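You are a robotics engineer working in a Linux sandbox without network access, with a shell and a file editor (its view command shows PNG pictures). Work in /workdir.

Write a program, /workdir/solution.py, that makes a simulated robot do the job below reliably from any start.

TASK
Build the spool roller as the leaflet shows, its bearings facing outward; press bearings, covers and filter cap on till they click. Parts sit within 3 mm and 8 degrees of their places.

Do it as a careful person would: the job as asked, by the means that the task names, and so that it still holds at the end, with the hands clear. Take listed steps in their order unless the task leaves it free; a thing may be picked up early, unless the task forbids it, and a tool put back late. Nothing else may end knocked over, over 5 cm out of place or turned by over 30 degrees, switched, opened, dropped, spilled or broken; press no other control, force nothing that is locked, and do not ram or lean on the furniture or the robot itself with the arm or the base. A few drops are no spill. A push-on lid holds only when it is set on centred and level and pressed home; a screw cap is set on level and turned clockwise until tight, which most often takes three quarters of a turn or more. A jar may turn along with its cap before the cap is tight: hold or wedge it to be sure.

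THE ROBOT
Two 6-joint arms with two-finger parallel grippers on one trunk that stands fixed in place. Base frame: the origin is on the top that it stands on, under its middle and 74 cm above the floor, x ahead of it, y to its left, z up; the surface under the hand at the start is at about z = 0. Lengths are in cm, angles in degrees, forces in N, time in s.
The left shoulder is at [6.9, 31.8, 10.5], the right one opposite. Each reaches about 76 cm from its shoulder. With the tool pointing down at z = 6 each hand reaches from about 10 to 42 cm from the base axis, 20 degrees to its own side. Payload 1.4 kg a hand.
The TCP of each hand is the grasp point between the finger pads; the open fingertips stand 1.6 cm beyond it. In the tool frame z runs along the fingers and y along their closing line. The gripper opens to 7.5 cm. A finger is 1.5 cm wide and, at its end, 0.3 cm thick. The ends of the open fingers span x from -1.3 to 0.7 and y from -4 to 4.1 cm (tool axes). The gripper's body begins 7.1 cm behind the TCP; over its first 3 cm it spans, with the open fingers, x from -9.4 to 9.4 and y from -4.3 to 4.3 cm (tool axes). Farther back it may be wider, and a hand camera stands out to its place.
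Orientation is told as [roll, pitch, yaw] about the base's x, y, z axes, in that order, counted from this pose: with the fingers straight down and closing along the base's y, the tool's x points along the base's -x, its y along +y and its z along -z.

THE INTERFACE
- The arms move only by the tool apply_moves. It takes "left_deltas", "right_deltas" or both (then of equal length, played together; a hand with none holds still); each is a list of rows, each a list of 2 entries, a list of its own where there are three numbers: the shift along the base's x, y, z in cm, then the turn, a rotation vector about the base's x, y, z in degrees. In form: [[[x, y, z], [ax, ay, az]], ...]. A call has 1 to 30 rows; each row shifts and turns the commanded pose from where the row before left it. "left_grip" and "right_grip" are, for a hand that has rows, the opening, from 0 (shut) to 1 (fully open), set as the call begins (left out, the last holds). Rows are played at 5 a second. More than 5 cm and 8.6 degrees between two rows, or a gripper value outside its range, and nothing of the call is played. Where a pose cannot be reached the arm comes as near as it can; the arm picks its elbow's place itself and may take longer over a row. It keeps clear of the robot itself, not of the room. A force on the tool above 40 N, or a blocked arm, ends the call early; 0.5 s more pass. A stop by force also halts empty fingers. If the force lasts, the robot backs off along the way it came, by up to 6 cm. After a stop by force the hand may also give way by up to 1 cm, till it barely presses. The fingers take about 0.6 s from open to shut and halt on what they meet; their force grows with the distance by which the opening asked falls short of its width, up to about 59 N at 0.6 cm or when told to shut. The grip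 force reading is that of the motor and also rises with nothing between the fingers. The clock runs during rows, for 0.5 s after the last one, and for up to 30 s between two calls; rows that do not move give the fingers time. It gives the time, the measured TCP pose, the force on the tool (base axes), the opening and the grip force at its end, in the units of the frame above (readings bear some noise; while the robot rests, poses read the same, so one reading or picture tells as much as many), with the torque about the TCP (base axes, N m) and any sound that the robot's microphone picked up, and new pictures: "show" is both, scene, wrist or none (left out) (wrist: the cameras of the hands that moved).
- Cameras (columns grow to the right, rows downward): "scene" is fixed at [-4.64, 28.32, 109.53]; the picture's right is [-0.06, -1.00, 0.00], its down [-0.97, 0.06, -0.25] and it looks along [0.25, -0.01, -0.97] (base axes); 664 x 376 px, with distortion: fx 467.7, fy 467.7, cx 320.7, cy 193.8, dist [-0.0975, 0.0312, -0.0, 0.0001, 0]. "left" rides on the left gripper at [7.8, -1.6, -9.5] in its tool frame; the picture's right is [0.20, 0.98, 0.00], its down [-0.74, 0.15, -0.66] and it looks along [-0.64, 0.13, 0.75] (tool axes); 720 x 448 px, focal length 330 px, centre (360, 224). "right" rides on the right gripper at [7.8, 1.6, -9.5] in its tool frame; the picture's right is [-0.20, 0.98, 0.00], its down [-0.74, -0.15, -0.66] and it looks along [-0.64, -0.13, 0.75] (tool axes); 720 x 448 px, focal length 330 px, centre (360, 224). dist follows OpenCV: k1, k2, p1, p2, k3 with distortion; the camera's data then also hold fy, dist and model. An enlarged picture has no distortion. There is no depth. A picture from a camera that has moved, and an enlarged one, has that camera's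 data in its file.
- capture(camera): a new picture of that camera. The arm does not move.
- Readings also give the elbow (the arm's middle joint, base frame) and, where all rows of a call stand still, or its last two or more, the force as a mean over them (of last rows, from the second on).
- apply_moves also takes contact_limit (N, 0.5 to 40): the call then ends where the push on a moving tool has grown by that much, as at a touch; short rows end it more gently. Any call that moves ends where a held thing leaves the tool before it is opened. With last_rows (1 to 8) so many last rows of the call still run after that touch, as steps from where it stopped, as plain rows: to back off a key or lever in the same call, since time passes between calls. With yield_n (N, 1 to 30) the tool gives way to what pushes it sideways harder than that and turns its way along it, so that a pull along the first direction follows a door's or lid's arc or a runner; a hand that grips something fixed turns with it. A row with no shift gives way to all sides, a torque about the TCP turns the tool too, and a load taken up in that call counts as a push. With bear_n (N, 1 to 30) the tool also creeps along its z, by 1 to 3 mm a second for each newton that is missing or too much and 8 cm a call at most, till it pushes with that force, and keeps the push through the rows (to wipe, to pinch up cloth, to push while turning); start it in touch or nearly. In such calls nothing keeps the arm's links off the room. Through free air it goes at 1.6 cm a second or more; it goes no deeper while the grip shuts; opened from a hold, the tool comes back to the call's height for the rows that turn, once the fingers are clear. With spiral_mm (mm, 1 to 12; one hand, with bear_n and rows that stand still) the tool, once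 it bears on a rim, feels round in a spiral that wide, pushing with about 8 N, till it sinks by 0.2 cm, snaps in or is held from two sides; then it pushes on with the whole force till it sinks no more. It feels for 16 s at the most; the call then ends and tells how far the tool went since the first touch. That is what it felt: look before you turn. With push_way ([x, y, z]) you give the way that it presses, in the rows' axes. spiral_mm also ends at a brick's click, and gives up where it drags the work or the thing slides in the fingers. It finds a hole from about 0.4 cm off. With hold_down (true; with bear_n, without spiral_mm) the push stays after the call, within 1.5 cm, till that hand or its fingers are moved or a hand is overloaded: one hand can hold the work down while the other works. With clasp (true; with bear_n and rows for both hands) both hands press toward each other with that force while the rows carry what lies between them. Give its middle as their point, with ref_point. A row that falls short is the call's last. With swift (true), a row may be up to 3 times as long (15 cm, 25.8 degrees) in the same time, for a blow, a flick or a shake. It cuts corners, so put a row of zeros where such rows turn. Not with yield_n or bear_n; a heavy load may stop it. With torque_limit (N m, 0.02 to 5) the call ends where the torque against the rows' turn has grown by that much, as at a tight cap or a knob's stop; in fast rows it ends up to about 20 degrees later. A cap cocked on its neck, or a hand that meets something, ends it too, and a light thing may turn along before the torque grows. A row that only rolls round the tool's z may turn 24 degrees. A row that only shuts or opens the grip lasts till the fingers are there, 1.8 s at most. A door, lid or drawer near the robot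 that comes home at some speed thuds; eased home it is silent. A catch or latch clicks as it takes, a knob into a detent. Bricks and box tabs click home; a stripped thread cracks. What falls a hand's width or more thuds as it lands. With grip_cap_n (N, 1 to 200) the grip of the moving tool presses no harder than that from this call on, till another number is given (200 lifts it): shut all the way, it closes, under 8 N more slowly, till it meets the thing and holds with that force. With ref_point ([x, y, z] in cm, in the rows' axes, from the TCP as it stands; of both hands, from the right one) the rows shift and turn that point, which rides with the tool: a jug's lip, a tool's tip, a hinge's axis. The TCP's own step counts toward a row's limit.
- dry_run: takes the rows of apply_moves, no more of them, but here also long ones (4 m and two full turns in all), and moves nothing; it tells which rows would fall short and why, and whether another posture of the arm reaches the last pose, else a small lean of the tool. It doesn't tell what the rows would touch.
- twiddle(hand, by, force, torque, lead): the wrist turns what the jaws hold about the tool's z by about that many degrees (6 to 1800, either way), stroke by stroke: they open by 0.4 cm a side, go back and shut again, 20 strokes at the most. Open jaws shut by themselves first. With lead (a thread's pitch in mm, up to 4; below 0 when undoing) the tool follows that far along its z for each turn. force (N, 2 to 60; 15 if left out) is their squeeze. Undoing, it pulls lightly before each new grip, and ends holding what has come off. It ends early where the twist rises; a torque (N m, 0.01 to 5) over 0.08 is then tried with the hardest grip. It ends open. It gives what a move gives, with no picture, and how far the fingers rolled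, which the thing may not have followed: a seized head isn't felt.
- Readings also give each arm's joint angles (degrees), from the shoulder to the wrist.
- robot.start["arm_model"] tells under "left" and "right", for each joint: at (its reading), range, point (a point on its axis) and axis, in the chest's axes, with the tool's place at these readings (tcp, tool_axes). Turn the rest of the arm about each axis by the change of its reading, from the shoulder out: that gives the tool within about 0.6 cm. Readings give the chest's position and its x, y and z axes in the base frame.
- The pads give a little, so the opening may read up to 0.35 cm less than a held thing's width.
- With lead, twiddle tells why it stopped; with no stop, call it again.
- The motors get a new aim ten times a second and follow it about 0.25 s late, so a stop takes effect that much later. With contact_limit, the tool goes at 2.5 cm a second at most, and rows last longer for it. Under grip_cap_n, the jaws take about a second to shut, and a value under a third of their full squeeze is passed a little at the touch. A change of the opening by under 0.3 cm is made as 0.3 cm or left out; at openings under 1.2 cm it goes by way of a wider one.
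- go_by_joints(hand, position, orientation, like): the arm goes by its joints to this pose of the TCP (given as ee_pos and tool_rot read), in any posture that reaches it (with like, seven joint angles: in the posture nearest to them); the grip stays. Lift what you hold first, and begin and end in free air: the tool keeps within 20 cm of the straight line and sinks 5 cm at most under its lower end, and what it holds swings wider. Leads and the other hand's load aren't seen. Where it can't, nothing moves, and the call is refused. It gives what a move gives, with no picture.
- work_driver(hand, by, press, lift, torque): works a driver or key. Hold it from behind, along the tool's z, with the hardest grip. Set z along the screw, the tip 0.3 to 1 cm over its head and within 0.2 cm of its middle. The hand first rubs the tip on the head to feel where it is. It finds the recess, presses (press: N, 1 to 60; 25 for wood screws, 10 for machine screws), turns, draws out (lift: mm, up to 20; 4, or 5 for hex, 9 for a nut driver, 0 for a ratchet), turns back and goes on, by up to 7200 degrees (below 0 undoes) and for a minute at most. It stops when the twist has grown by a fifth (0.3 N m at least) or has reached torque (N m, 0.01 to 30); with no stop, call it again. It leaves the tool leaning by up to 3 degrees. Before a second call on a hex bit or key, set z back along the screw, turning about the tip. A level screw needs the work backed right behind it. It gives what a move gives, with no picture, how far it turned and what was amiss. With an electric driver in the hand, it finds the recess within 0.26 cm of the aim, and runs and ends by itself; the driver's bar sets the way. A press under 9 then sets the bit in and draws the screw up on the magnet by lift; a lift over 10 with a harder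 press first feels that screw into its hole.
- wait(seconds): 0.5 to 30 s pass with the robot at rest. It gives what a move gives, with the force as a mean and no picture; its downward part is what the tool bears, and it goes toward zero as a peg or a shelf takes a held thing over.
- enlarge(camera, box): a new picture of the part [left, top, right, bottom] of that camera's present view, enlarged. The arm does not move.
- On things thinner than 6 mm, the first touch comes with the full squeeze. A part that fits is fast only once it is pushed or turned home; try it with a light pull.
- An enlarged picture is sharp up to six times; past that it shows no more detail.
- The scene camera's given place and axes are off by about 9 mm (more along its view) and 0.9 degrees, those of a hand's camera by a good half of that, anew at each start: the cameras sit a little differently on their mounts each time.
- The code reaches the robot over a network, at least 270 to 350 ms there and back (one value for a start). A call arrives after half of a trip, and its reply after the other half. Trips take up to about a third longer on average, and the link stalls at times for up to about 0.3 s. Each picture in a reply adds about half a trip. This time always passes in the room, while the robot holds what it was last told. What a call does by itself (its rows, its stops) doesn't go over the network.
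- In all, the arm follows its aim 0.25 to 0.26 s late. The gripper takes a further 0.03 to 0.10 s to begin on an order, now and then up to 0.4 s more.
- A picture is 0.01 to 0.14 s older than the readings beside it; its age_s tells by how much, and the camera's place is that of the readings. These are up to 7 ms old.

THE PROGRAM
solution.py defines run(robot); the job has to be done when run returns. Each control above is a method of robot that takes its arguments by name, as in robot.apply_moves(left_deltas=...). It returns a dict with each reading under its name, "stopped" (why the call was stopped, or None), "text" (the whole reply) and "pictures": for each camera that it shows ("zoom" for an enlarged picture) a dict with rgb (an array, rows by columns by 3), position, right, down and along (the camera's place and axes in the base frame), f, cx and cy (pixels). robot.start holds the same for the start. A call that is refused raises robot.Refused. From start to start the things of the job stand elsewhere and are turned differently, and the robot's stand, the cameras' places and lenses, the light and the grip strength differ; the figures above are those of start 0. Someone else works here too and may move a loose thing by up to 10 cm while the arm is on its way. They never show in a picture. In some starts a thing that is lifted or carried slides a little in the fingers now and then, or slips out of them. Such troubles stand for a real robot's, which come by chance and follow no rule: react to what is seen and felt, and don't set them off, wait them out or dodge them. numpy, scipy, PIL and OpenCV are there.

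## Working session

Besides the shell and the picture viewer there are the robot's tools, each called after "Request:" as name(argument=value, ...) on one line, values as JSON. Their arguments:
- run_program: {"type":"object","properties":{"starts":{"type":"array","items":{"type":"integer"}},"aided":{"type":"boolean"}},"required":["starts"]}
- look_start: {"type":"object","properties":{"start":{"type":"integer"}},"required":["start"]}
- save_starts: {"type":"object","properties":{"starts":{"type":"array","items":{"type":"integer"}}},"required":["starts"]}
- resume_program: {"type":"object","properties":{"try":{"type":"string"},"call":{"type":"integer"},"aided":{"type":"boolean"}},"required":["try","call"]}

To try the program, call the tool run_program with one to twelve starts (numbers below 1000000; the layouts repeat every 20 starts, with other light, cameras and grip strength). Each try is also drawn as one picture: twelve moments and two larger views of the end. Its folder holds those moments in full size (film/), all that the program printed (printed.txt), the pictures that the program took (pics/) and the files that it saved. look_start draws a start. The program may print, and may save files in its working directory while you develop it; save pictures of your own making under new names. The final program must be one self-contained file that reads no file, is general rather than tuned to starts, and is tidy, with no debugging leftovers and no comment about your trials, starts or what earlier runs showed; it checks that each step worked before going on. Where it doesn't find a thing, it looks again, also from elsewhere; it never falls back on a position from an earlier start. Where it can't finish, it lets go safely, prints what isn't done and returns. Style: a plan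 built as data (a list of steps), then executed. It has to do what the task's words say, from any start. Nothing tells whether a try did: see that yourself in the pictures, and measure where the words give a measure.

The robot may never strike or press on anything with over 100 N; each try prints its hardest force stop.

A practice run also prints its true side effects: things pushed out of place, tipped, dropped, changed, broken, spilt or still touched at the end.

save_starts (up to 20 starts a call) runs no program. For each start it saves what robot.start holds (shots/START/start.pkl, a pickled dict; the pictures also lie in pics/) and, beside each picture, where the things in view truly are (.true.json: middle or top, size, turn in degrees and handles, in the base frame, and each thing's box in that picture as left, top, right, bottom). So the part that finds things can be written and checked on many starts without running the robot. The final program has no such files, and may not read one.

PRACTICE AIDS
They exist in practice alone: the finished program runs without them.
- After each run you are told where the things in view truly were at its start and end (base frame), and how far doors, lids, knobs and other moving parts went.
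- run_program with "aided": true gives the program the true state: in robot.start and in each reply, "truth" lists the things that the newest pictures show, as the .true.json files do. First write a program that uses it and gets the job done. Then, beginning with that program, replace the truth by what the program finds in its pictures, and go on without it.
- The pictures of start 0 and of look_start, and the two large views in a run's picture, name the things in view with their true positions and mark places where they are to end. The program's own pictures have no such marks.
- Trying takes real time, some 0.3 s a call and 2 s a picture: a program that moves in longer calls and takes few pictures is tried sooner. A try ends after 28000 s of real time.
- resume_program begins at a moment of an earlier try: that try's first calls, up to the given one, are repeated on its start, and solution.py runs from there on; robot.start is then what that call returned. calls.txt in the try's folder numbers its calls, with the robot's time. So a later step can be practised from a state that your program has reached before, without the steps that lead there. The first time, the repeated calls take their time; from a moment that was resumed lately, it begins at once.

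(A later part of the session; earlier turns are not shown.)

View /tmp/a.png

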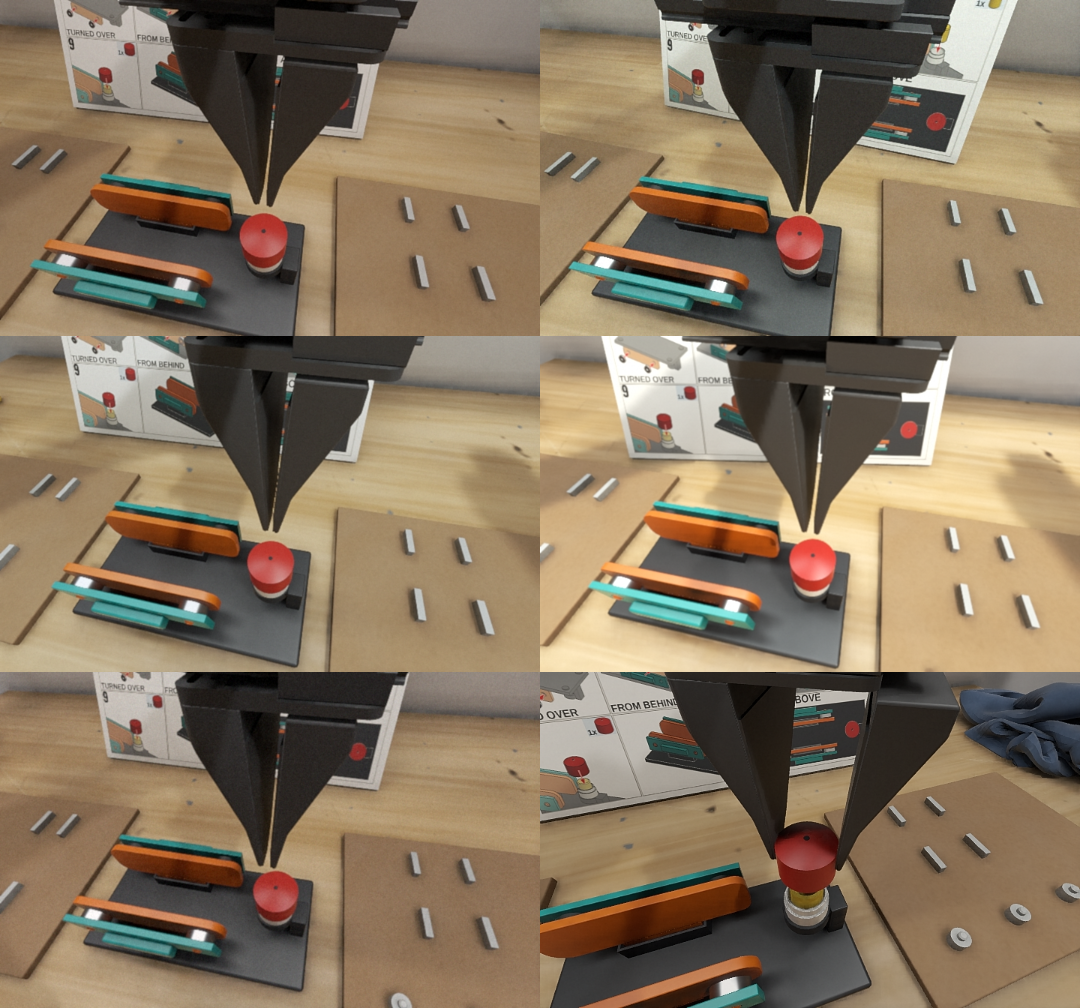

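Request:
run_program(starts=[110,111,112,113,114,115,116,117,118,119])

```text
start 110: the program ran to its end; ended at 1399 s after 797 calls; force stops 0; side effects: none; picture: runs/039_start110/film.png
truly, at the start (base frame, cm): roller cheek middle [26.0, 37.5, 2.6], turned -90.0 degrees; roller cheek middle [35.9, 40.7, 2.5], turned 103.0 degrees; filter cup middle [36.8, 50.0, 2.2], turned -90.0 degrees; felt plug middle [38.8, 24.0, 1.3], turned 116.0 degrees; skate bearing middle [24.3, -1.0, 2.0], turned -90.0 degrees; skate bearing middle [24.3, -6.7, 2.0], turned -90.0 degrees; bearing cover middle [40.2, -14.5, 1.5], turned -21.0 degrees; skate bearing middle [24.3, -12.4, 2.0], turned -90.0 degrees; skate bearing middle [24.3, -18.1, 2.0], turned -90.0 degrees; bearing cover middle [34.8, -21.3, 1.5], turned -1.0 degrees; filter cap middle [19.9, 44.4, 1.7], turned -179.0 degrees; blue shorts middle [43.9, -37.2, 3.2], its own corners (two of the hem, then the upper outer ends) [[39.9, -42.0, 0.1], [50.9, -40.1, 0.1], [52.6, -42.3, 2.6], [39.6, -46.3, 0.5]], the middle of its top edge [52.4, -38.0, 4.5], 19% lying open; roller leaflet middle [55.4, 27.5, 13.3], turned -91.0 degrees; cheek board middle [30.8, 41.5, 0.8], turned -90.0 degrees; roller base middle [28.8, 16.0, 2.3], turned -90.0 degrees; bearing board middle [30.8, -9.5, 1.0], turned -90.0 degrees
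truly, at the end (base frame, cm): roller cheek middle [25.7, 18.8, 3.4], turned -90.0 degrees; roller cheek middle [32.0, 18.8, 3.4], turned 90.0 degrees; filter cup middle [28.9, 9.1, 5.0], turned -93.0 degrees; felt plug middle [28.8, 9.1, 6.2], turned 3.0 degrees; skate bearing middle [25.6, 14.3, 4.2], turned -95.0 degrees; skate bearing middle [25.6, 23.3, 4.2], turned -107.0 degrees; bearing cover middle [24.6, 18.8, 4.1], turned -90.0 degrees; skate bearing middle [32.1, 14.3, 4.2], turned 86.0 degrees; skate bearing middle [32.1, 23.3, 4.2], turned 84.0 degrees; bearing cover middle [33.1, 18.8, 4.1], turned -90.0 degrees; filter cap middle [28.9, 9.1, 6.9], turned 175.0 degrees; cheek board middle [30.8, 41.5, 0.8], turned -90.0 degrees; bearing board middle [30.7, -9.5, 1.0], turned -90.0 degrees; roller base middle [28.9, 16.0, 2.3], turned -90.0 degrees; blue shorts middle [43.9, -37.2, 3.2], its own corners (two of the hem, then the upper outer ends) [[39.9, -42.0, 0.1], [50.9, -40.1, 0.1], [52.6, -42.3, 2.6], [39.6, -46.3, 0.5]], the middle of its top edge [52.4, -38.0, 4.5], 19% lying open; roller leaflet middle [55.4, 27.5, 13.3], turned -91.0 degrees
Done: near cheek
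Done: far cheek
Done: first near bearing
Setback: the bearing slipped out of the right hand
Done: second near bearing
Setback: the cover slipped out of the left hand
Done: near cover
Done: first far bearing
Done: second far bearing
Done: far cover
Done: filter cup
Done: felt plug
Done: filter cap
The spool roller is built.

start 111: the program ran to its end; ended at 2039 s after 1154 calls; force stops 0; side effects: none; picture: runs/039_start111/film.png
truly, at the start (base frame, cm): roller cheek middle [22.9, 37.3, 2.2], turned -170.0 degrees; roller cheek middle [41.3, 35.9, 1.7], turned 105.0 degrees; filter cup middle [34.9, 51.9, 2.2], turned -124.0 degrees; felt plug middle [26.6, 45.8, 2.1], turned 30.0 degrees; skate bearing middle [24.3, -1.0, 2.0], turned -90.0 degrees; skate bearing middle [24.3, -6.7, 2.0], turned -90.0 degrees; bearing cover middle [37.5, -4.0, 2.3], turned 176.0 degrees; skate bearing middle [24.3, -12.4, 2.0], turned -90.0 degrees; skate bearing middle [24.3, -18.1, 2.0], turned -90.0 degrees; bearing cover middle [41.6, -14.7, 1.3], turned -114.0 degrees; filter cap middle [24.6, 50.0, 2.0], turned -90.0 degrees; blue shorts middle [43.9, -37.2, 3.2], its own corners (two of the hem, then the upper outer ends) [[39.9, -42.0, 0.1], [50.9, -40.1, 0.1], [52.6, -42.3, 2.6], [39.6, -46.3, 0.5]], the middle of its top edge [52.4, -38.0, 4.5], 19% lying open; bearing board middle [30.8, -9.5, 1.0], turned -90.0 degrees; yellow t-shirt middle [42.9, 67.6, 3.5], its own corners (two of the hem, then the upper outer ends) [[36.9, 65.2, 0.1], [42.0, 69.9, 0.1], [53.5, 66.5, 0.1], [45.4, 63.7, 0.1]], the middle of its top edge [44.5, 65.5, 7.7], 17% lying open; cheek board middle [30.8, 41.5, 0.8], turned -90.0 degrees
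truly, at the end (base frame, cm): roller cheek middle [30.7, 19.0, 3.4], turned 94.0 degrees; roller cheek middle [24.4, 18.6, 3.4], turned -86.0 degrees; filter cup middle [28.2, 9.1, 5.0], turned -92.0 degrees; felt plug middle [28.1, 9.1, 6.2], turned 61.0 degrees; skate bearing middle [24.6, 14.1, 4.2], turned 100.0 degrees; skate bearing middle [24.0, 23.1, 4.2], turned -136.0 degrees; bearing cover middle [23.3, 18.5, 4.1], turned -86.0 degrees; skate bearing middle [31.1, 14.5, 4.2], turned -80.0 degrees; skate bearing middle [30.5, 23.5, 4.2], turned -80.0 degrees; bearing cover middle [31.8, 19.1, 4.1], turned 94.0 degrees; filter cap middle [28.2, 9.1, 6.9], turned 90.0 degrees; cheek board middle [30.8, 41.5, 0.8], turned -90.0 degrees; bearing board middle [30.8, -9.5, 1.0], turned -90.0 degrees; roller base middle [27.7, 16.0, 2.3], turned -86.0 degrees; blue shorts middle [43.9, -37.2, 3.2], its own corners (two of the hem, then the upper outer ends) [[39.9, -42.0, 0.1], [50.9, -40.1, 0.1], [52.6, -42.3, 2.6], [39.6, -46.3, 0.5]], the middle of its top edge [52.4, -38.0, 4.5], 19% lying open; roller leaflet middle [57.9, 22.9, 13.3], turned -88.0 degrees
Done: near cheek
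Setback: the left hand fell short
Done: far cheek
Done: first near bearing
Done: second near bearing
Setback: the right hand fell short
Setback: the near cover has fallen off
Setback: the cover could not be gripped as it lay
Setback: the cover could not be gripped as it lay
Setback: the cover could not be gripped as it lay
Setback: the near cover does not go in
Setback: the near cover does not go in
Done: near cover
Done: first far bearing
Done: second far bearing
Done: far cover
Done: filter cup
Done: felt plug
Done: filter cap
The spool roller is built.

start 112: the program ran to its end; ended at 1549 s after 866 calls; force stops 0; side effects: none; picture: runs/039_start112/film.png
truly, at the start (base frame, cm): roller cheek middle [24.1, 41.1, 2.4], turned -161.0 degrees; roller cheek middle [39.8, 43.6, 2.1], turned 107.0 degrees; filter cup middle [40.0, 54.1, 2.2], turned 59.0 degrees; felt plug middle [24.4, 55.3, 2.1], turned 160.0 degrees; skate bearing middle [24.3, 4.0, 2.0], turned -90.0 degrees; skate bearing middle [24.3, -1.7, 2.0], turned -90.0 degrees; bearing cover middle [29.2, -4.4, 2.1], turned 100.0 degrees; skate bearing middle [24.3, -7.4, 2.0], turned -90.0 degrees; skate bearing middle [24.3, -13.1, 2.0], turned -90.0 degrees; bearing cover middle [41.8, 8.4, 1.3], turned 64.0 degrees; filter cap middle [31.6, 59.9, 1.7], turned -171.0 degrees; blue shorts middle [43.9, -32.2, 3.2], its own corners (two of the hem, then the upper outer ends) [[39.9, -37.0, 0.1], [50.9, -35.1, 0.1], [52.6, -37.3, 2.6], [39.6, -41.3, 0.5]], the middle of its top edge [52.4, -33.0, 4.5], 19% lying open; cheek board middle [30.8, 46.5, 0.8], turned -90.0 degrees; bearing board middle [30.8, -4.5, 1.0], turned -90.0 degrees; yellow t-shirt middle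 [42.9, 72.6, 3.5], its own corners (two of the hem, then the upper outer ends) [[36.9, 70.2, 0.1], [42.0, 74.9, 0.1], [53.5, 71.5, 0.1], [45.4, 68.7, 0.1]], the middle of its top edge [44.5, 70.5, 7.7], 17% lying open; roller base middle [28.8, 21.0, 2.3], turned -90.0 degrees
truly, at the end (base frame, cm): roller cheek middle [25.7, 23.8, 3.4], turned -90.0 degrees; roller cheek middle [32.0, 23.8, 3.4], turned 90.0 degrees; filter cup middle [28.8, 14.1, 5.0], turned 83.0 degrees; felt plug middle [28.8, 14.1, 6.2], turned 120.0 degrees; skate bearing middle [25.6, 19.3, 4.2], turned 96.0 degrees; skate bearing middle [25.6, 28.3, 4.2], turned -90.0 degrees; bearing cover middle [24.6, 23.8, 4.1], turned -90.0 degrees; skate bearing middle [32.1, 19.3, 4.2], turned 84.0 degrees; skate bearing middle [32.1, 28.3, 4.2], turned -96.0 degrees; bearing cover middle [33.1, 23.8, 4.1], turned -90.0 degrees; filter cap middle [28.8, 14.1, 6.9], turned 69.0 degrees; cheek board middle [30.8, 46.5, 0.8], turned -90.0 degrees; roller base middle [28.8, 21.0, 2.3], turned -90.0 degrees; blue shorts middle [43.9, -32.2, 3.2], its own corners (two of the hem, then the upper outer ends) [[39.9, -37.0, 0.1], [50.9, -35.1, 0.1], [52.6, -37.3, 2.6], [39.6, -41.3, 0.5]], the middle of its top edge [52.4, -33.0, 4.5], 19% lying open; bearing board middle [30.8, -4.5, 1.0], turned -90.0 degrees; roller leaflet middle [60.4, 29.4, 13.3], turned -88.0 degrees
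Done: near cheek
Done: far cheek
Done: first near bearing
Done: second near bearing
Done: near cover
Done: first far bearing
Done: second far bearing
Done: far cover
Done: filter cup
Done: felt plug
Setback: the filter cap does not go in
Done: filter cap
The spool roller is built.

start 113: the program ran to its end; ended at 1585 s after 982 calls; force stops 0; side effects: none; picture: runs/039_start113/film.png
truly, at the start (base frame, cm): roller cheek middle [28.2, 34.6, 2.5], turned 81.0 degrees; roller cheek middle [42.1, 50.2, 1.6], turned 102.0 degrees; filter cup middle [33.2, 56.2, 1.4], turned 38.0 degrees; felt plug middle [21.1, 48.5, 2.1], turned -76.0 degrees; skate bearing middle [24.3, -1.0, 2.0], turned -90.0 degrees; skate bearing middle [24.3, -6.7, 2.0], turned -90.0 degrees; bearing cover middle [31.0, -6.5, 2.3], turned -90.0 degrees; skate bearing middle [24.3, -12.4, 2.0], turned -90.0 degrees; skate bearing middle [24.3, -18.1, 2.0], turned -90.0 degrees; bearing cover middle [41.3, -4.4, 1.4], turned -52.0 degrees; filter cap middle [19.7, 43.8, 1.7], turned 52.0 degrees; blue shorts middle [43.9, -37.2, 3.2], its own corners (two of the hem, then the upper outer ends) [[39.9, -42.0, 0.1], [50.9, -40.1, 0.1], [52.6, -42.3, 2.6], [39.6, -46.3, 0.5]], the middle of its top edge [52.4, -38.0, 4.5], 19% lying open; cheek board middle [30.8, 41.5, 0.8], turned -90.0 degrees; yellow t-shirt middle [42.9, 67.6, 3.5], its own corners (two of the hem, then the upper outer ends) [[36.9, 65.2, 0.1], [42.0, 69.9, 0.1], [53.5, 66.5, 0.1], [45.4, 63.7, 0.1]], the middle of its top edge [44.5, 65.5, 7.7], 17% lying open; bearing board middle [30.8, -9.5, 1.0], turned -90.0 degrees
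truly, at the end (base frame, cm): roller cheek middle [25.7, 18.8, 3.4], turned -90.0 degrees; roller cheek middle [32.0, 18.8, 3.4], turned 90.0 degrees; filter cup middle [28.8, 9.1, 5.0], turned -99.0 degrees; felt plug middle [28.9, 9.0, 6.2], turned 122.0 degrees; skate bearing middle [25.6, 14.3, 4.2], turned 95.0 degrees; skate bearing middle [25.6, 23.3, 4.2], turned 97.0 degrees; bearing cover middle [24.6, 18.8, 4.1], turned 90.0 degrees; skate bearing middle [32.1, 14.3, 4.2], turned 85.0 degrees; skate bearing middle [32.1, 23.3, 4.2], turned -92.0 degrees; bearing cover middle [33.1, 18.8, 4.1], turned -90.0 degrees; filter cap middle [28.8, 9.1, 6.9], turned 16.0 degrees; cheek board middle [30.8, 41.5, 0.8], turned -90.0 degrees; bearing board middle [30.7, -9.7, 1.0], turned -90.0 degrees; roller base middle [28.8, 16.0, 2.3], turned -90.0 degrees; blue shorts middle [43.9, -37.2, 3.2], its own corners (two of the hem, then the upper outer ends) [[39.9, -42.0, 0.1], [50.9, -40.1, 0.1], [52.6, -42.3, 2.6], [39.6, -46.3, 0.5]], the middle of its top edge [52.4, -38.0, 4.5], 19% lying open; roller leaflet middle [59.6, 24.8, 13.3], turned -86.0 degrees
Done: near cheek
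Done: far cheek
Done: first near bearing
Done: second near bearing
Done: near cover
Done: first far bearing
Done: second far bearing
Done: far cover
Done: filter cup
Setback: the plug slipped out of the left hand
Done: felt plug
Done: filter cap
The spool roller is built.

start 114: the program ran to its end; ended at 1348 s after 748 calls; force stops 0; side effects: none; picture: runs/039_start114/film.png
truly, at the start (base frame, cm): roller cheek middle [21.2, 45.6, 1.7], turned -147.0 degrees; roller cheek middle [33.5, 44.8, 2.2], turned -103.0 degrees; filter cup middle [37.4, 57.0, 2.2], turned -101.0 degrees; felt plug middle [30.3, 59.3, 2.1], turned -162.0 degrees; skate bearing middle [24.5, 8.0, 2.0], turned -92.0 degrees; skate bearing middle [24.3, 2.3, 2.0], turned -92.0 degrees; bearing cover middle [35.3, -8.6, 1.5], turned -2.0 degrees; skate bearing middle [24.1, -3.4, 2.0], turned -92.0 degrees; skate bearing middle [23.9, -9.1, 2.0], turned -92.0 degrees; bearing cover middle [39.2, 12.0, 1.4], turned -101.0 degrees; filter cap middle [22.3, 56.5, 2.0], turned -31.0 degrees; blue shorts middle [43.9, -27.2, 3.2], its own corners (two of the hem, then the upper outer ends) [[39.9, -32.0, 0.1], [50.9, -30.1, 0.1], [52.6, -32.3, 2.6], [39.6, -36.3, 0.5]], the middle of its top edge [52.4, -28.0, 4.5], 19% lying open; cheek board middle [32.0, 51.9, 0.8], turned -86.0 degrees; yellow t-shirt middle [42.9, 77.6, 3.5], its own corners (two of the hem, then the upper outer ends) [[36.9, 75.2, 0.1], [42.0, 79.9, 0.1], [53.5, 76.5, 0.1], [45.4, 73.7, 0.1]], the middle of its top edge [44.5, 75.5, 7.7], 17% lying open; bearing board middle [30.7, -0.7, 1.0], turned -92.0 degrees; roller base middle [28.8, 26.0, 2.3], turned -90.0 degrees
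truly, at the end (base frame, cm): roller cheek middle [25.6, 28.9, 3.4], turned -90.0 degrees; roller cheek middle [31.9, 28.9, 3.4], turned 90.0 degrees; filter cup middle [28.8, 19.2, 5.0], turned -73.0 degrees; felt plug middle [28.8, 19.2, 6.2], turned -164.0 degrees; skate bearing middle [32.0, 24.4, 4.2], turned 92.0 degrees; skate bearing middle [25.6, 24.4, 4.2], turned -143.0 degrees; bearing cover middle [33.0, 28.9, 4.1], turned -90.0 degrees; skate bearing middle [25.5, 33.4, 4.2], turned -95.0 degrees; skate bearing middle [32.0, 33.4, 4.2], turned 90.0 degrees; bearing cover middle [24.5, 28.9, 4.1], turned -90.0 degrees; filter cap middle [28.8, 19.2, 6.9], turned 178.0 degrees; roller base middle [28.8, 26.0, 2.3], turned -90.0 degrees; blue shorts middle [43.9, -27.2, 3.2], its own corners (two of the hem, then the upper outer ends) [[39.9, -32.0, 0.1], [50.9, -30.1, 0.1], [52.6, -32.3, 2.6], [39.6, -36.3, 0.5]], the middle of its top edge [52.4, -28.0, 4.5], 19% lying open; cheek board middle [32.0, 51.9, 0.8], turned -86.0 degrees; bearing board middle [30.7, -0.7, 1.0], turned -92.0 degrees; roller leaflet middle [60.0, 27.8, 13.3], turned -88.0 degrees
Done: near cheek
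Done: far cheek
Done: first near bearing
Done: second near bearing
Setback: the cover slipped out of the right hand
Done: near cover
Done: first far bearing
Done: second far bearing
Done: far cover
Done: filter cup
Done: felt plug
Done: filter cap
The spool roller is built.

start 115: the program ran to its end; ended at 1829 s after 1068 calls; force stops 0; side effects: none; picture: runs/039_start115/film.png
truly, at the start (base frame, cm): roller cheek middle [19.7, 47.2, 1.6], turned -90.0 degrees; roller cheek middle [41.2, 46.5, 2.0], turned 157.0 degrees; filter cup middle [42.3, 63.4, 1.4], turned 161.0 degrees; felt plug middle [18.7, 61.8, 1.0], turned -90.0 degrees; skate bearing middle [24.3, 9.0, 2.0], turned -90.0 degrees; skate bearing middle [24.3, 3.3, 2.0], turned -90.0 degrees; bearing cover middle [33.1, -5.9, 1.5], turned 60.0 degrees; skate bearing middle [24.3, -2.4, 2.0], turned -90.0 degrees; skate bearing middle [24.3, -8.1, 2.0], turned -90.0 degrees; bearing cover middle [40.2, 8.6, 1.8], turned -122.0 degrees; filter cap middle [35.8, 54.8, 2.0], turned 151.0 degrees; blue shorts middle [43.9, -27.2, 3.2], its own corners (two of the hem, then the upper outer ends) [[39.9, -32.0, 0.1], [50.9, -30.1, 0.1], [52.6, -32.3, 2.6], [39.6, -36.3, 0.5]], the middle of its top edge [52.4, -28.0, 4.5], 19% lying open; cheek board middle [30.8, 51.5, 0.8], turned -90.0 degrees; yellow t-shirt middle [42.9, 77.6, 3.5], its own corners (two of the hem, then the upper outer ends) [[36.9, 75.2, 0.1], [42.0, 79.9, 0.1], [53.5, 76.5, 0.1], [45.4, 73.7, 0.1]], the middle of its top edge [44.5, 75.5, 7.7], 17% lying open; bearing board middle [30.8, 0.5, 1.0], turned -90.0 degrees; roller base middle [28.8, 26.0, 2.3], turned -90.0 degrees
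truly, at the end (base frame, cm): roller cheek middle [25.7, 28.3, 3.4], turned -89.0 degrees; roller cheek middle [32.0, 28.4, 3.4], turned 91.0 degrees; filter cup middle [29.0, 18.6, 5.0], turned 177.0 degrees; felt plug middle [29.0, 18.6, 6.2], turned 70.0 degrees; skate bearing middle [32.1, 32.9, 4.2], turned 93.0 degrees; skate bearing middle [25.6, 32.8, 4.2], turned -91.0 degrees; bearing cover middle [24.6, 28.3, 4.1], turned -89.0 degrees; skate bearing middle [25.7, 23.8, 4.2], turned 130.0 degrees; skate bearing middle [32.2, 23.9, 4.2], turned -91.0 degrees; bearing cover middle [33.1, 28.4, 4.1], turned 91.0 degrees; filter cap middle [29.0, 18.6, 6.9], turned 152.0 degrees; roller base middle [28.9, 25.5, 2.3], turned -89.0 degrees; cheek board middle [30.8, 51.5, 0.8], turned -90.0 degrees; blue shorts middle [43.9, -27.2, 3.2], its own corners (two of the hem, then the upper outer ends) [[39.9, -32.0, 0.1], [50.9, -30.1, 0.1], [52.6, -32.3, 2.5], [39.6, -36.3, 0.5]], the middle of its top edge [52.4, -28.0, 4.5], 19% lying open; bearing board middle [31.0, 0.5, 1.0], turned -90.0 degrees; roller leaflet middle [60.7, 23.6, 13.3], turned -90.0 degrees
Setback: the left hand does not get to the cheek
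Setback: the fingers did not close on the cheek as they should
Setback: the near cheek does not go in
Done: near cheek
Done: far cheek
Done: first near bearing
Done: second near bearing
Done: near cover
Done: first far bearing
Done: second far bearing
Done: far cover
Done: filter cup
Done: felt plug
Done: filter cap
The spool roller is built.

start 116: the program ran to its end; ended at 1449 s after 802 calls; force stops 0; side effects: none; picture: runs/039_start116/film.png
truly, at the start (base frame, cm): roller cheek middle [26.6, 47.3, 2.6], turned -94.0 degrees; roller cheek middle [37.7, 48.4, 2.6], turned 84.0 degrees; filter cup middle [18.2, 42.1, 1.4], turned -97.0 degrees; felt plug middle [31.9, 53.3, 2.1], turned -102.0 degrees; skate bearing middle [24.3, 9.0, 2.0], turned -90.0 degrees; skate bearing middle [24.3, 3.3, 2.0], turned -90.0 degrees; bearing cover middle [35.4, -8.7, 1.5], turned -113.0 degrees; skate bearing middle [24.3, -2.4, 2.0], turned -90.0 degrees; skate bearing middle [24.3, -8.1, 2.0], turned -90.0 degrees; bearing cover middle [39.8, 8.5, 1.5], turned -71.0 degrees; filter cap middle [16.7, 57.0, 1.2], turned 156.0 degrees; blue shorts middle [43.9, -27.2, 3.2], its own corners (two of the hem, then the upper outer ends) [[39.9, -32.0, 0.1], [50.9, -30.1, 0.1], [52.6, -32.3, 2.6], [39.6, -36.3, 0.5]], the middle of its top edge [52.4, -28.0, 4.5], 19% lying open; cheek board middle [31.7, 50.9, 0.8], turned -94.0 degrees; yellow t-shirt middle [42.9, 77.6, 3.5], its own corners (two of the hem, then the upper outer ends) [[36.9, 75.2, 0.1], [42.0, 79.9, 0.1], [53.5, 76.5, 0.1], [45.4, 73.7, 0.1]], the middle of its top edge [44.5, 75.5, 7.7], 17% lying open; bearing board middle [30.8, 0.5, 1.0], turned -90.0 degrees;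 roller base middle [28.8, 26.0, 2.3], turned -90.0 degrees
truly, at the end (base frame, cm): roller cheek middle [25.6, 28.8, 3.4], turned -89.0 degrees; roller cheek middle [31.9, 28.9, 3.4], turned 91.0 degrees; filter cup middle [28.8, 19.1, 5.0], turned 123.0 degrees; felt plug middle [28.8, 19.1, 6.2], turned 110.0 degrees; skate bearing middle [32.1, 24.4, 4.2], turned 93.0 degrees; skate bearing middle [25.6, 24.3, 4.2], turned 146.0 degrees; bearing cover middle [33.0, 28.9, 4.1], turned -89.0 degrees; skate bearing middle [25.5, 33.3, 4.2], turned -95.0 degrees; skate bearing middle [31.9, 33.4, 4.2], turned 91.0 degrees; bearing cover middle [24.5, 28.7, 4.1], turned 91.0 degrees; filter cap middle [28.8, 19.1, 6.9], turned 106.0 degrees; roller base middle [28.8, 26.0, 2.3], turned -89.0 degrees; cheek board middle [31.7, 50.9, 0.8], turned -94.0 degrees; blue shorts middle [43.9, -27.2, 3.2], its own corners (two of the hem, then the upper outer ends) [[39.9, -32.0, 0.1], [50.9, -30.1, 0.1], [52.6, -32.3, 2.6], [39.6, -36.3, 0.5]], the middle of its top edge [52.4, -28.0, 4.5], 19% lying open; bearing board middle [30.8, 0.5, 1.0], turned -90.0 degrees; roller leaflet middle [56.2, 30.4, 13.3], turned -93.0 degrees
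Done: near cheek
Done: far cheek
Done: first near bearing
Done: second near bearing
Done: near cover
Done: first far bearing
Done: second far bearing
Done: far cover
Done: filter cup
Done: felt plug
Done: filter cap
The spool roller is built.

start 117: the program ran to its end; ended at 1392 s after 801 calls; force stops 0; side effects: none; picture: runs/039_start117/film.png
truly, at the start (base frame, cm): roller cheek middle [21.2, 44.0, 2.0], turned -171.0 degrees; roller cheek middle [41.8, 40.0, 1.7], turned 47.0 degrees; felt plug middle [21.6, 51.4, 2.1], turned 32.0 degrees; skate bearing middle [24.3, 9.0, 2.0], turned -90.0 degrees; skate bearing middle [24.3, 3.3, 2.0], turned -90.0 degrees; bearing cover middle [39.5, -0.7, 1.5], turned -159.0 degrees; skate bearing middle [24.3, -2.4, 2.0], turned -90.0 degrees; skate bearing middle [24.3, -8.1, 2.0], turned -90.0 degrees; bearing cover middle [42.4, 10.8, 1.2], turned 118.0 degrees; filter cap middle [33.1, 65.0, 1.7], turned 47.0 degrees; blue shorts middle [43.9, -27.2, 3.2], its own corners (two of the hem, then the upper outer ends) [[39.9, -32.0, 0.1], [50.9, -30.1, 0.1], [52.6, -32.3, 2.6], [39.6, -36.3, 0.5]], the middle of its top edge [52.4, -28.0, 4.5], 19% lying open; roller base middle [28.8, 26.0, 2.3], turned -90.0 degrees; roller leaflet middle [60.5, 24.8, 13.3], turned -89.0 degrees; cheek board middle [30.4, 51.2, 0.8], turned -88.0 degrees; bearing board middle [30.8, 0.5, 1.0], turned -90.0 degrees
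truly, at the end (base frame, cm): roller cheek middle [31.9, 28.9, 3.4], turned 90.0 degrees; roller cheek middle [25.6, 28.8, 3.4], turned -90.0 degrees; filter cup middle [28.8, 19.1, 5.0], turned 41.0 degrees; felt plug middle [28.8, 19.1, 6.2], turned -151.0 degrees; skate bearing middle [32.0, 24.4, 4.2], turned -92.0 degrees; skate bearing middle [25.5, 24.3, 4.2], turned -177.0 degrees; bearing cover middle [33.0, 28.9, 4.1], turned 90.0 degrees; skate bearing middle [25.5, 33.3, 4.2], turned -94.0 degrees; skate bearing middle [32.0, 33.4, 4.2], turned 84.0 degrees; bearing cover middle [24.5, 28.8, 4.1], turned -90.0 degrees; filter cap middle [28.8, 19.1, 6.9], turned 108.0 degrees; roller base middle [28.8, 26.0, 2.3], turned -90.0 degrees; cheek board middle [30.4, 51.2, 0.8], turned -88.0 degrees; blue shorts middle [43.9, -27.2, 3.2], its own corners (two of the hem, then the upper outer ends) [[39.9, -32.0, 0.1], [50.9, -30.1, 0.1], [52.6, -32.3, 2.6], [39.6, -36.3, 0.5]], the middle of its top edge [52.4, -28.0, 4.5], 19% lying open; bearing board middle [30.8, 0.5, 1.0], turned -90.0 degrees; roller leaflet middle [60.5, 24.8, 13.3], turned -89.0 degrees
Done: near cheek
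Done: far cheek
Done: first near bearing
Done: second near bearing
Done: near cover
Done: first far bearing
Done: second far bearing
Done: far cover
Done: filter cup
Done: felt plug
Done: filter cap
The spool roller is built.

start 118: the program ran to its end; ended at 1334 s after 747 calls; force stops 0; side effects: none; picture: runs/039_start118/film.png
truly, at the start (base frame, cm): roller cheek middle [24.3, 35.3, 2.5], turned -136.0 degrees; roller cheek middle [38.7, 30.6, 2.0], turned 79.0 degrees; filter cup middle [29.9, 55.3, 1.4], turned -173.0 degrees; felt plug middle [29.5, 47.0, 2.1], turned -24.0 degrees; skate bearing middle [24.6, 0.3, 2.0], turned -89.0 degrees; skate bearing middle [24.6, -5.4, 2.0], turned -89.0 degrees; bearing cover middle [36.7, -7.6, 2.3], turned 18.0 degrees; skate bearing middle [24.7, -11.1, 2.0], turned -89.0 degrees; skate bearing middle [24.8, -16.8, 2.0], turned -89.0 degrees; bearing cover middle [34.3, -18.6, 1.5], turned -156.0 degrees; filter cap middle [21.1, 49.5, 2.0], turned 123.0 degrees; blue shorts middle [43.9, -37.2, 3.2], its own corners (two of the hem, then the upper outer ends) [[39.9, -42.0, 0.1], [50.9, -40.1, 0.1], [52.6, -42.3, 2.6], [39.6, -46.3, 0.5]], the middle of its top edge [52.4, -38.0, 4.5], 19% lying open; roller leaflet middle [57.1, 24.1, 13.3], turned -81.0 degrees; cheek board middle [30.8, 41.5, 0.8], turned -90.0 degrees; roller base middle [28.8, 16.0, 2.3], turned -90.0 degrees; bearing board middle [31.2, -8.1, 1.0], turned -89.0 degrees
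truly, at the end (base frame, cm): roller cheek middle [31.9, 18.8, 3.4], turned 90.0 degrees; roller cheek middle [25.6, 18.8, 3.4], turned -90.0 degrees; filter cup middle [28.8, 9.1, 5.0], turned -114.0 degrees; felt plug middle [28.7, 9.1, 6.2], turned -50.0 degrees; skate bearing middle [25.5, 14.3, 4.2], turned -88.0 degrees; skate bearing middle [25.5, 23.3, 4.2], turned -157.0 degrees; bearing cover middle [24.5, 18.8, 4.1], turned 90.0 degrees; skate bearing middle [32.0, 14.3, 4.2], turned -34.0 degrees; skate bearing middle [32.0, 23.3, 4.2], turned 84.0 degrees; bearing cover middle [33.0, 18.8, 4.1], turned -90.0 degrees; filter cap middle [28.8, 9.1, 6.9], turned 92.0 degrees; cheek board middle [30.8, 41.5, 0.8], turned -90.0 degrees; roller base middle [28.8, 16.0, 2.3], turned -90.0 degrees; bearing board middle [31.1, -8.1, 1.0], turned -89.0 degrees; blue shorts middle [43.9, -37.2, 3.2], its own corners (two of the hem, then the upper outer ends) [[39.9, -42.0, 0.1], [50.9, -40.1, 0.1], [52.6, -42.3, 2.6], [39.6, -46.3, 0.5]], the middle of its top edge [52.4, -38.0, 4.5], 19% lying open; roller leaflet middle [57.1, 24.1, 13.3], turned -81.0 degrees
Done: near cheek
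Done: far cheek
Done: first near bearing
Done: second near bearing
Done: near cover
Done: first far bearing
Done: second far bearing
Done: far cover
Done: filter cup
Done: felt plug
Done: filter cap
The spool roller is built.

start 119: the program ran to its end; ended at 1408 s after 786 calls; force stops 0; side effects: none; picture: runs/039_start119/film.png
truly, at the start (base frame, cm): roller cheek middle [19.7, 51.3, 1.7], turned -170.0 degrees; roller cheek middle [42.0, 40.8, 1.7], turned 145.0 degrees; filter cup middle [32.4, 52.3, 2.2], turned -23.0 degrees; felt plug middle [22.9, 43.5, 2.1], turned -144.0 degrees; skate bearing middle [24.3, 9.0, 2.0], turned -90.0 degrees; skate bearing middle [24.3, 3.3, 2.0], turned -90.0 degrees; bearing cover middle [41.7, 1.3, 1.2], turned -85.0 degrees; skate bearing middle [24.3, -2.4, 2.0], turned -90.0 degrees; skate bearing middle [24.3, -8.1, 2.0], turned -90.0 degrees; bearing cover middle [28.6, -13.2, 1.1], turned 180.0 degrees; filter cap middle [33.1, 69.3, 1.2], turned 74.0 degrees; blue shorts middle [43.9, -27.2, 3.2], its own corners (two of the hem, then the upper outer ends) [[39.9, -32.0, 0.1], [50.9, -30.1, 0.1], [52.6, -32.3, 2.6], [39.6, -36.3, 0.5]], the middle of its top edge [52.4, -28.0, 4.5], 19% lying open; roller base middle [28.8, 26.0, 2.3], turned -90.0 degrees; roller leaflet middle [60.3, 22.8, 13.3], turned -91.0 degrees; cheek board middle [30.8, 51.5, 0.8], turned -90.0 degrees; bearing board middle [30.8, 0.5, 1.0], turned -90.0 degrees
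truly, at the end (base frame, cm): roller cheek middle [32.0, 28.8, 3.4], turned 90.0 degrees; roller cheek middle [25.7, 28.9, 3.4], turned -90.0 degrees; filter cup middle [28.8, 19.1, 5.0], turned -176.0 degrees; felt plug middle [28.8, 19.1, 6.2], turned 155.0 degrees; skate bearing middle [32.1, 33.3, 4.2], turned -92.0 degrees; skate bearing middle [25.6, 24.4, 4.2], turned -161.0 degrees; bearing cover middle [33.1, 28.8, 4.1], turned 90.0 degrees; skate bearing middle [25.7, 33.4, 4.2], turned -136.0 degrees; skate bearing middle [32.1, 24.3, 4.2], turned -88.0 degrees; bearing cover middle [24.6, 28.9, 4.1], turned 90.0 degrees; filter cap middle [28.8, 19.1, 6.9], turned 69.0 degrees; roller base middle [28.9, 26.0, 2.3], turned -90.0 degrees; cheek board middle [30.8, 51.5, 0.8], turned -90.0 degrees; blue shorts middle [43.9, -27.2, 3.2], its own corners (two of the hem, then the upper outer ends) [[39.9, -32.0, 0.1], [50.9, -30.1, 0.1], [52.6, -32.3, 2.6], [39.6, -36.3, 0.5]], the middle of its top edge [52.4, -28.0, 4.5], 19% lying open; bearing board middle [30.9, 0.5, 1.0], turned -90.0 degrees; roller leaflet middle [60.3, 22.8, 13.3], turned -91.0 degrees
Done: near cheek
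Done: far cheek
Done: first near bearing
Done: second near bearing
Done: near cover
Done: first far bearing
Done: second far bearing
Done: far cover
Done: filter cup
Done: felt plug
Setback: the right hand finds no way
Done: filter cap
The spool roller is built.
```

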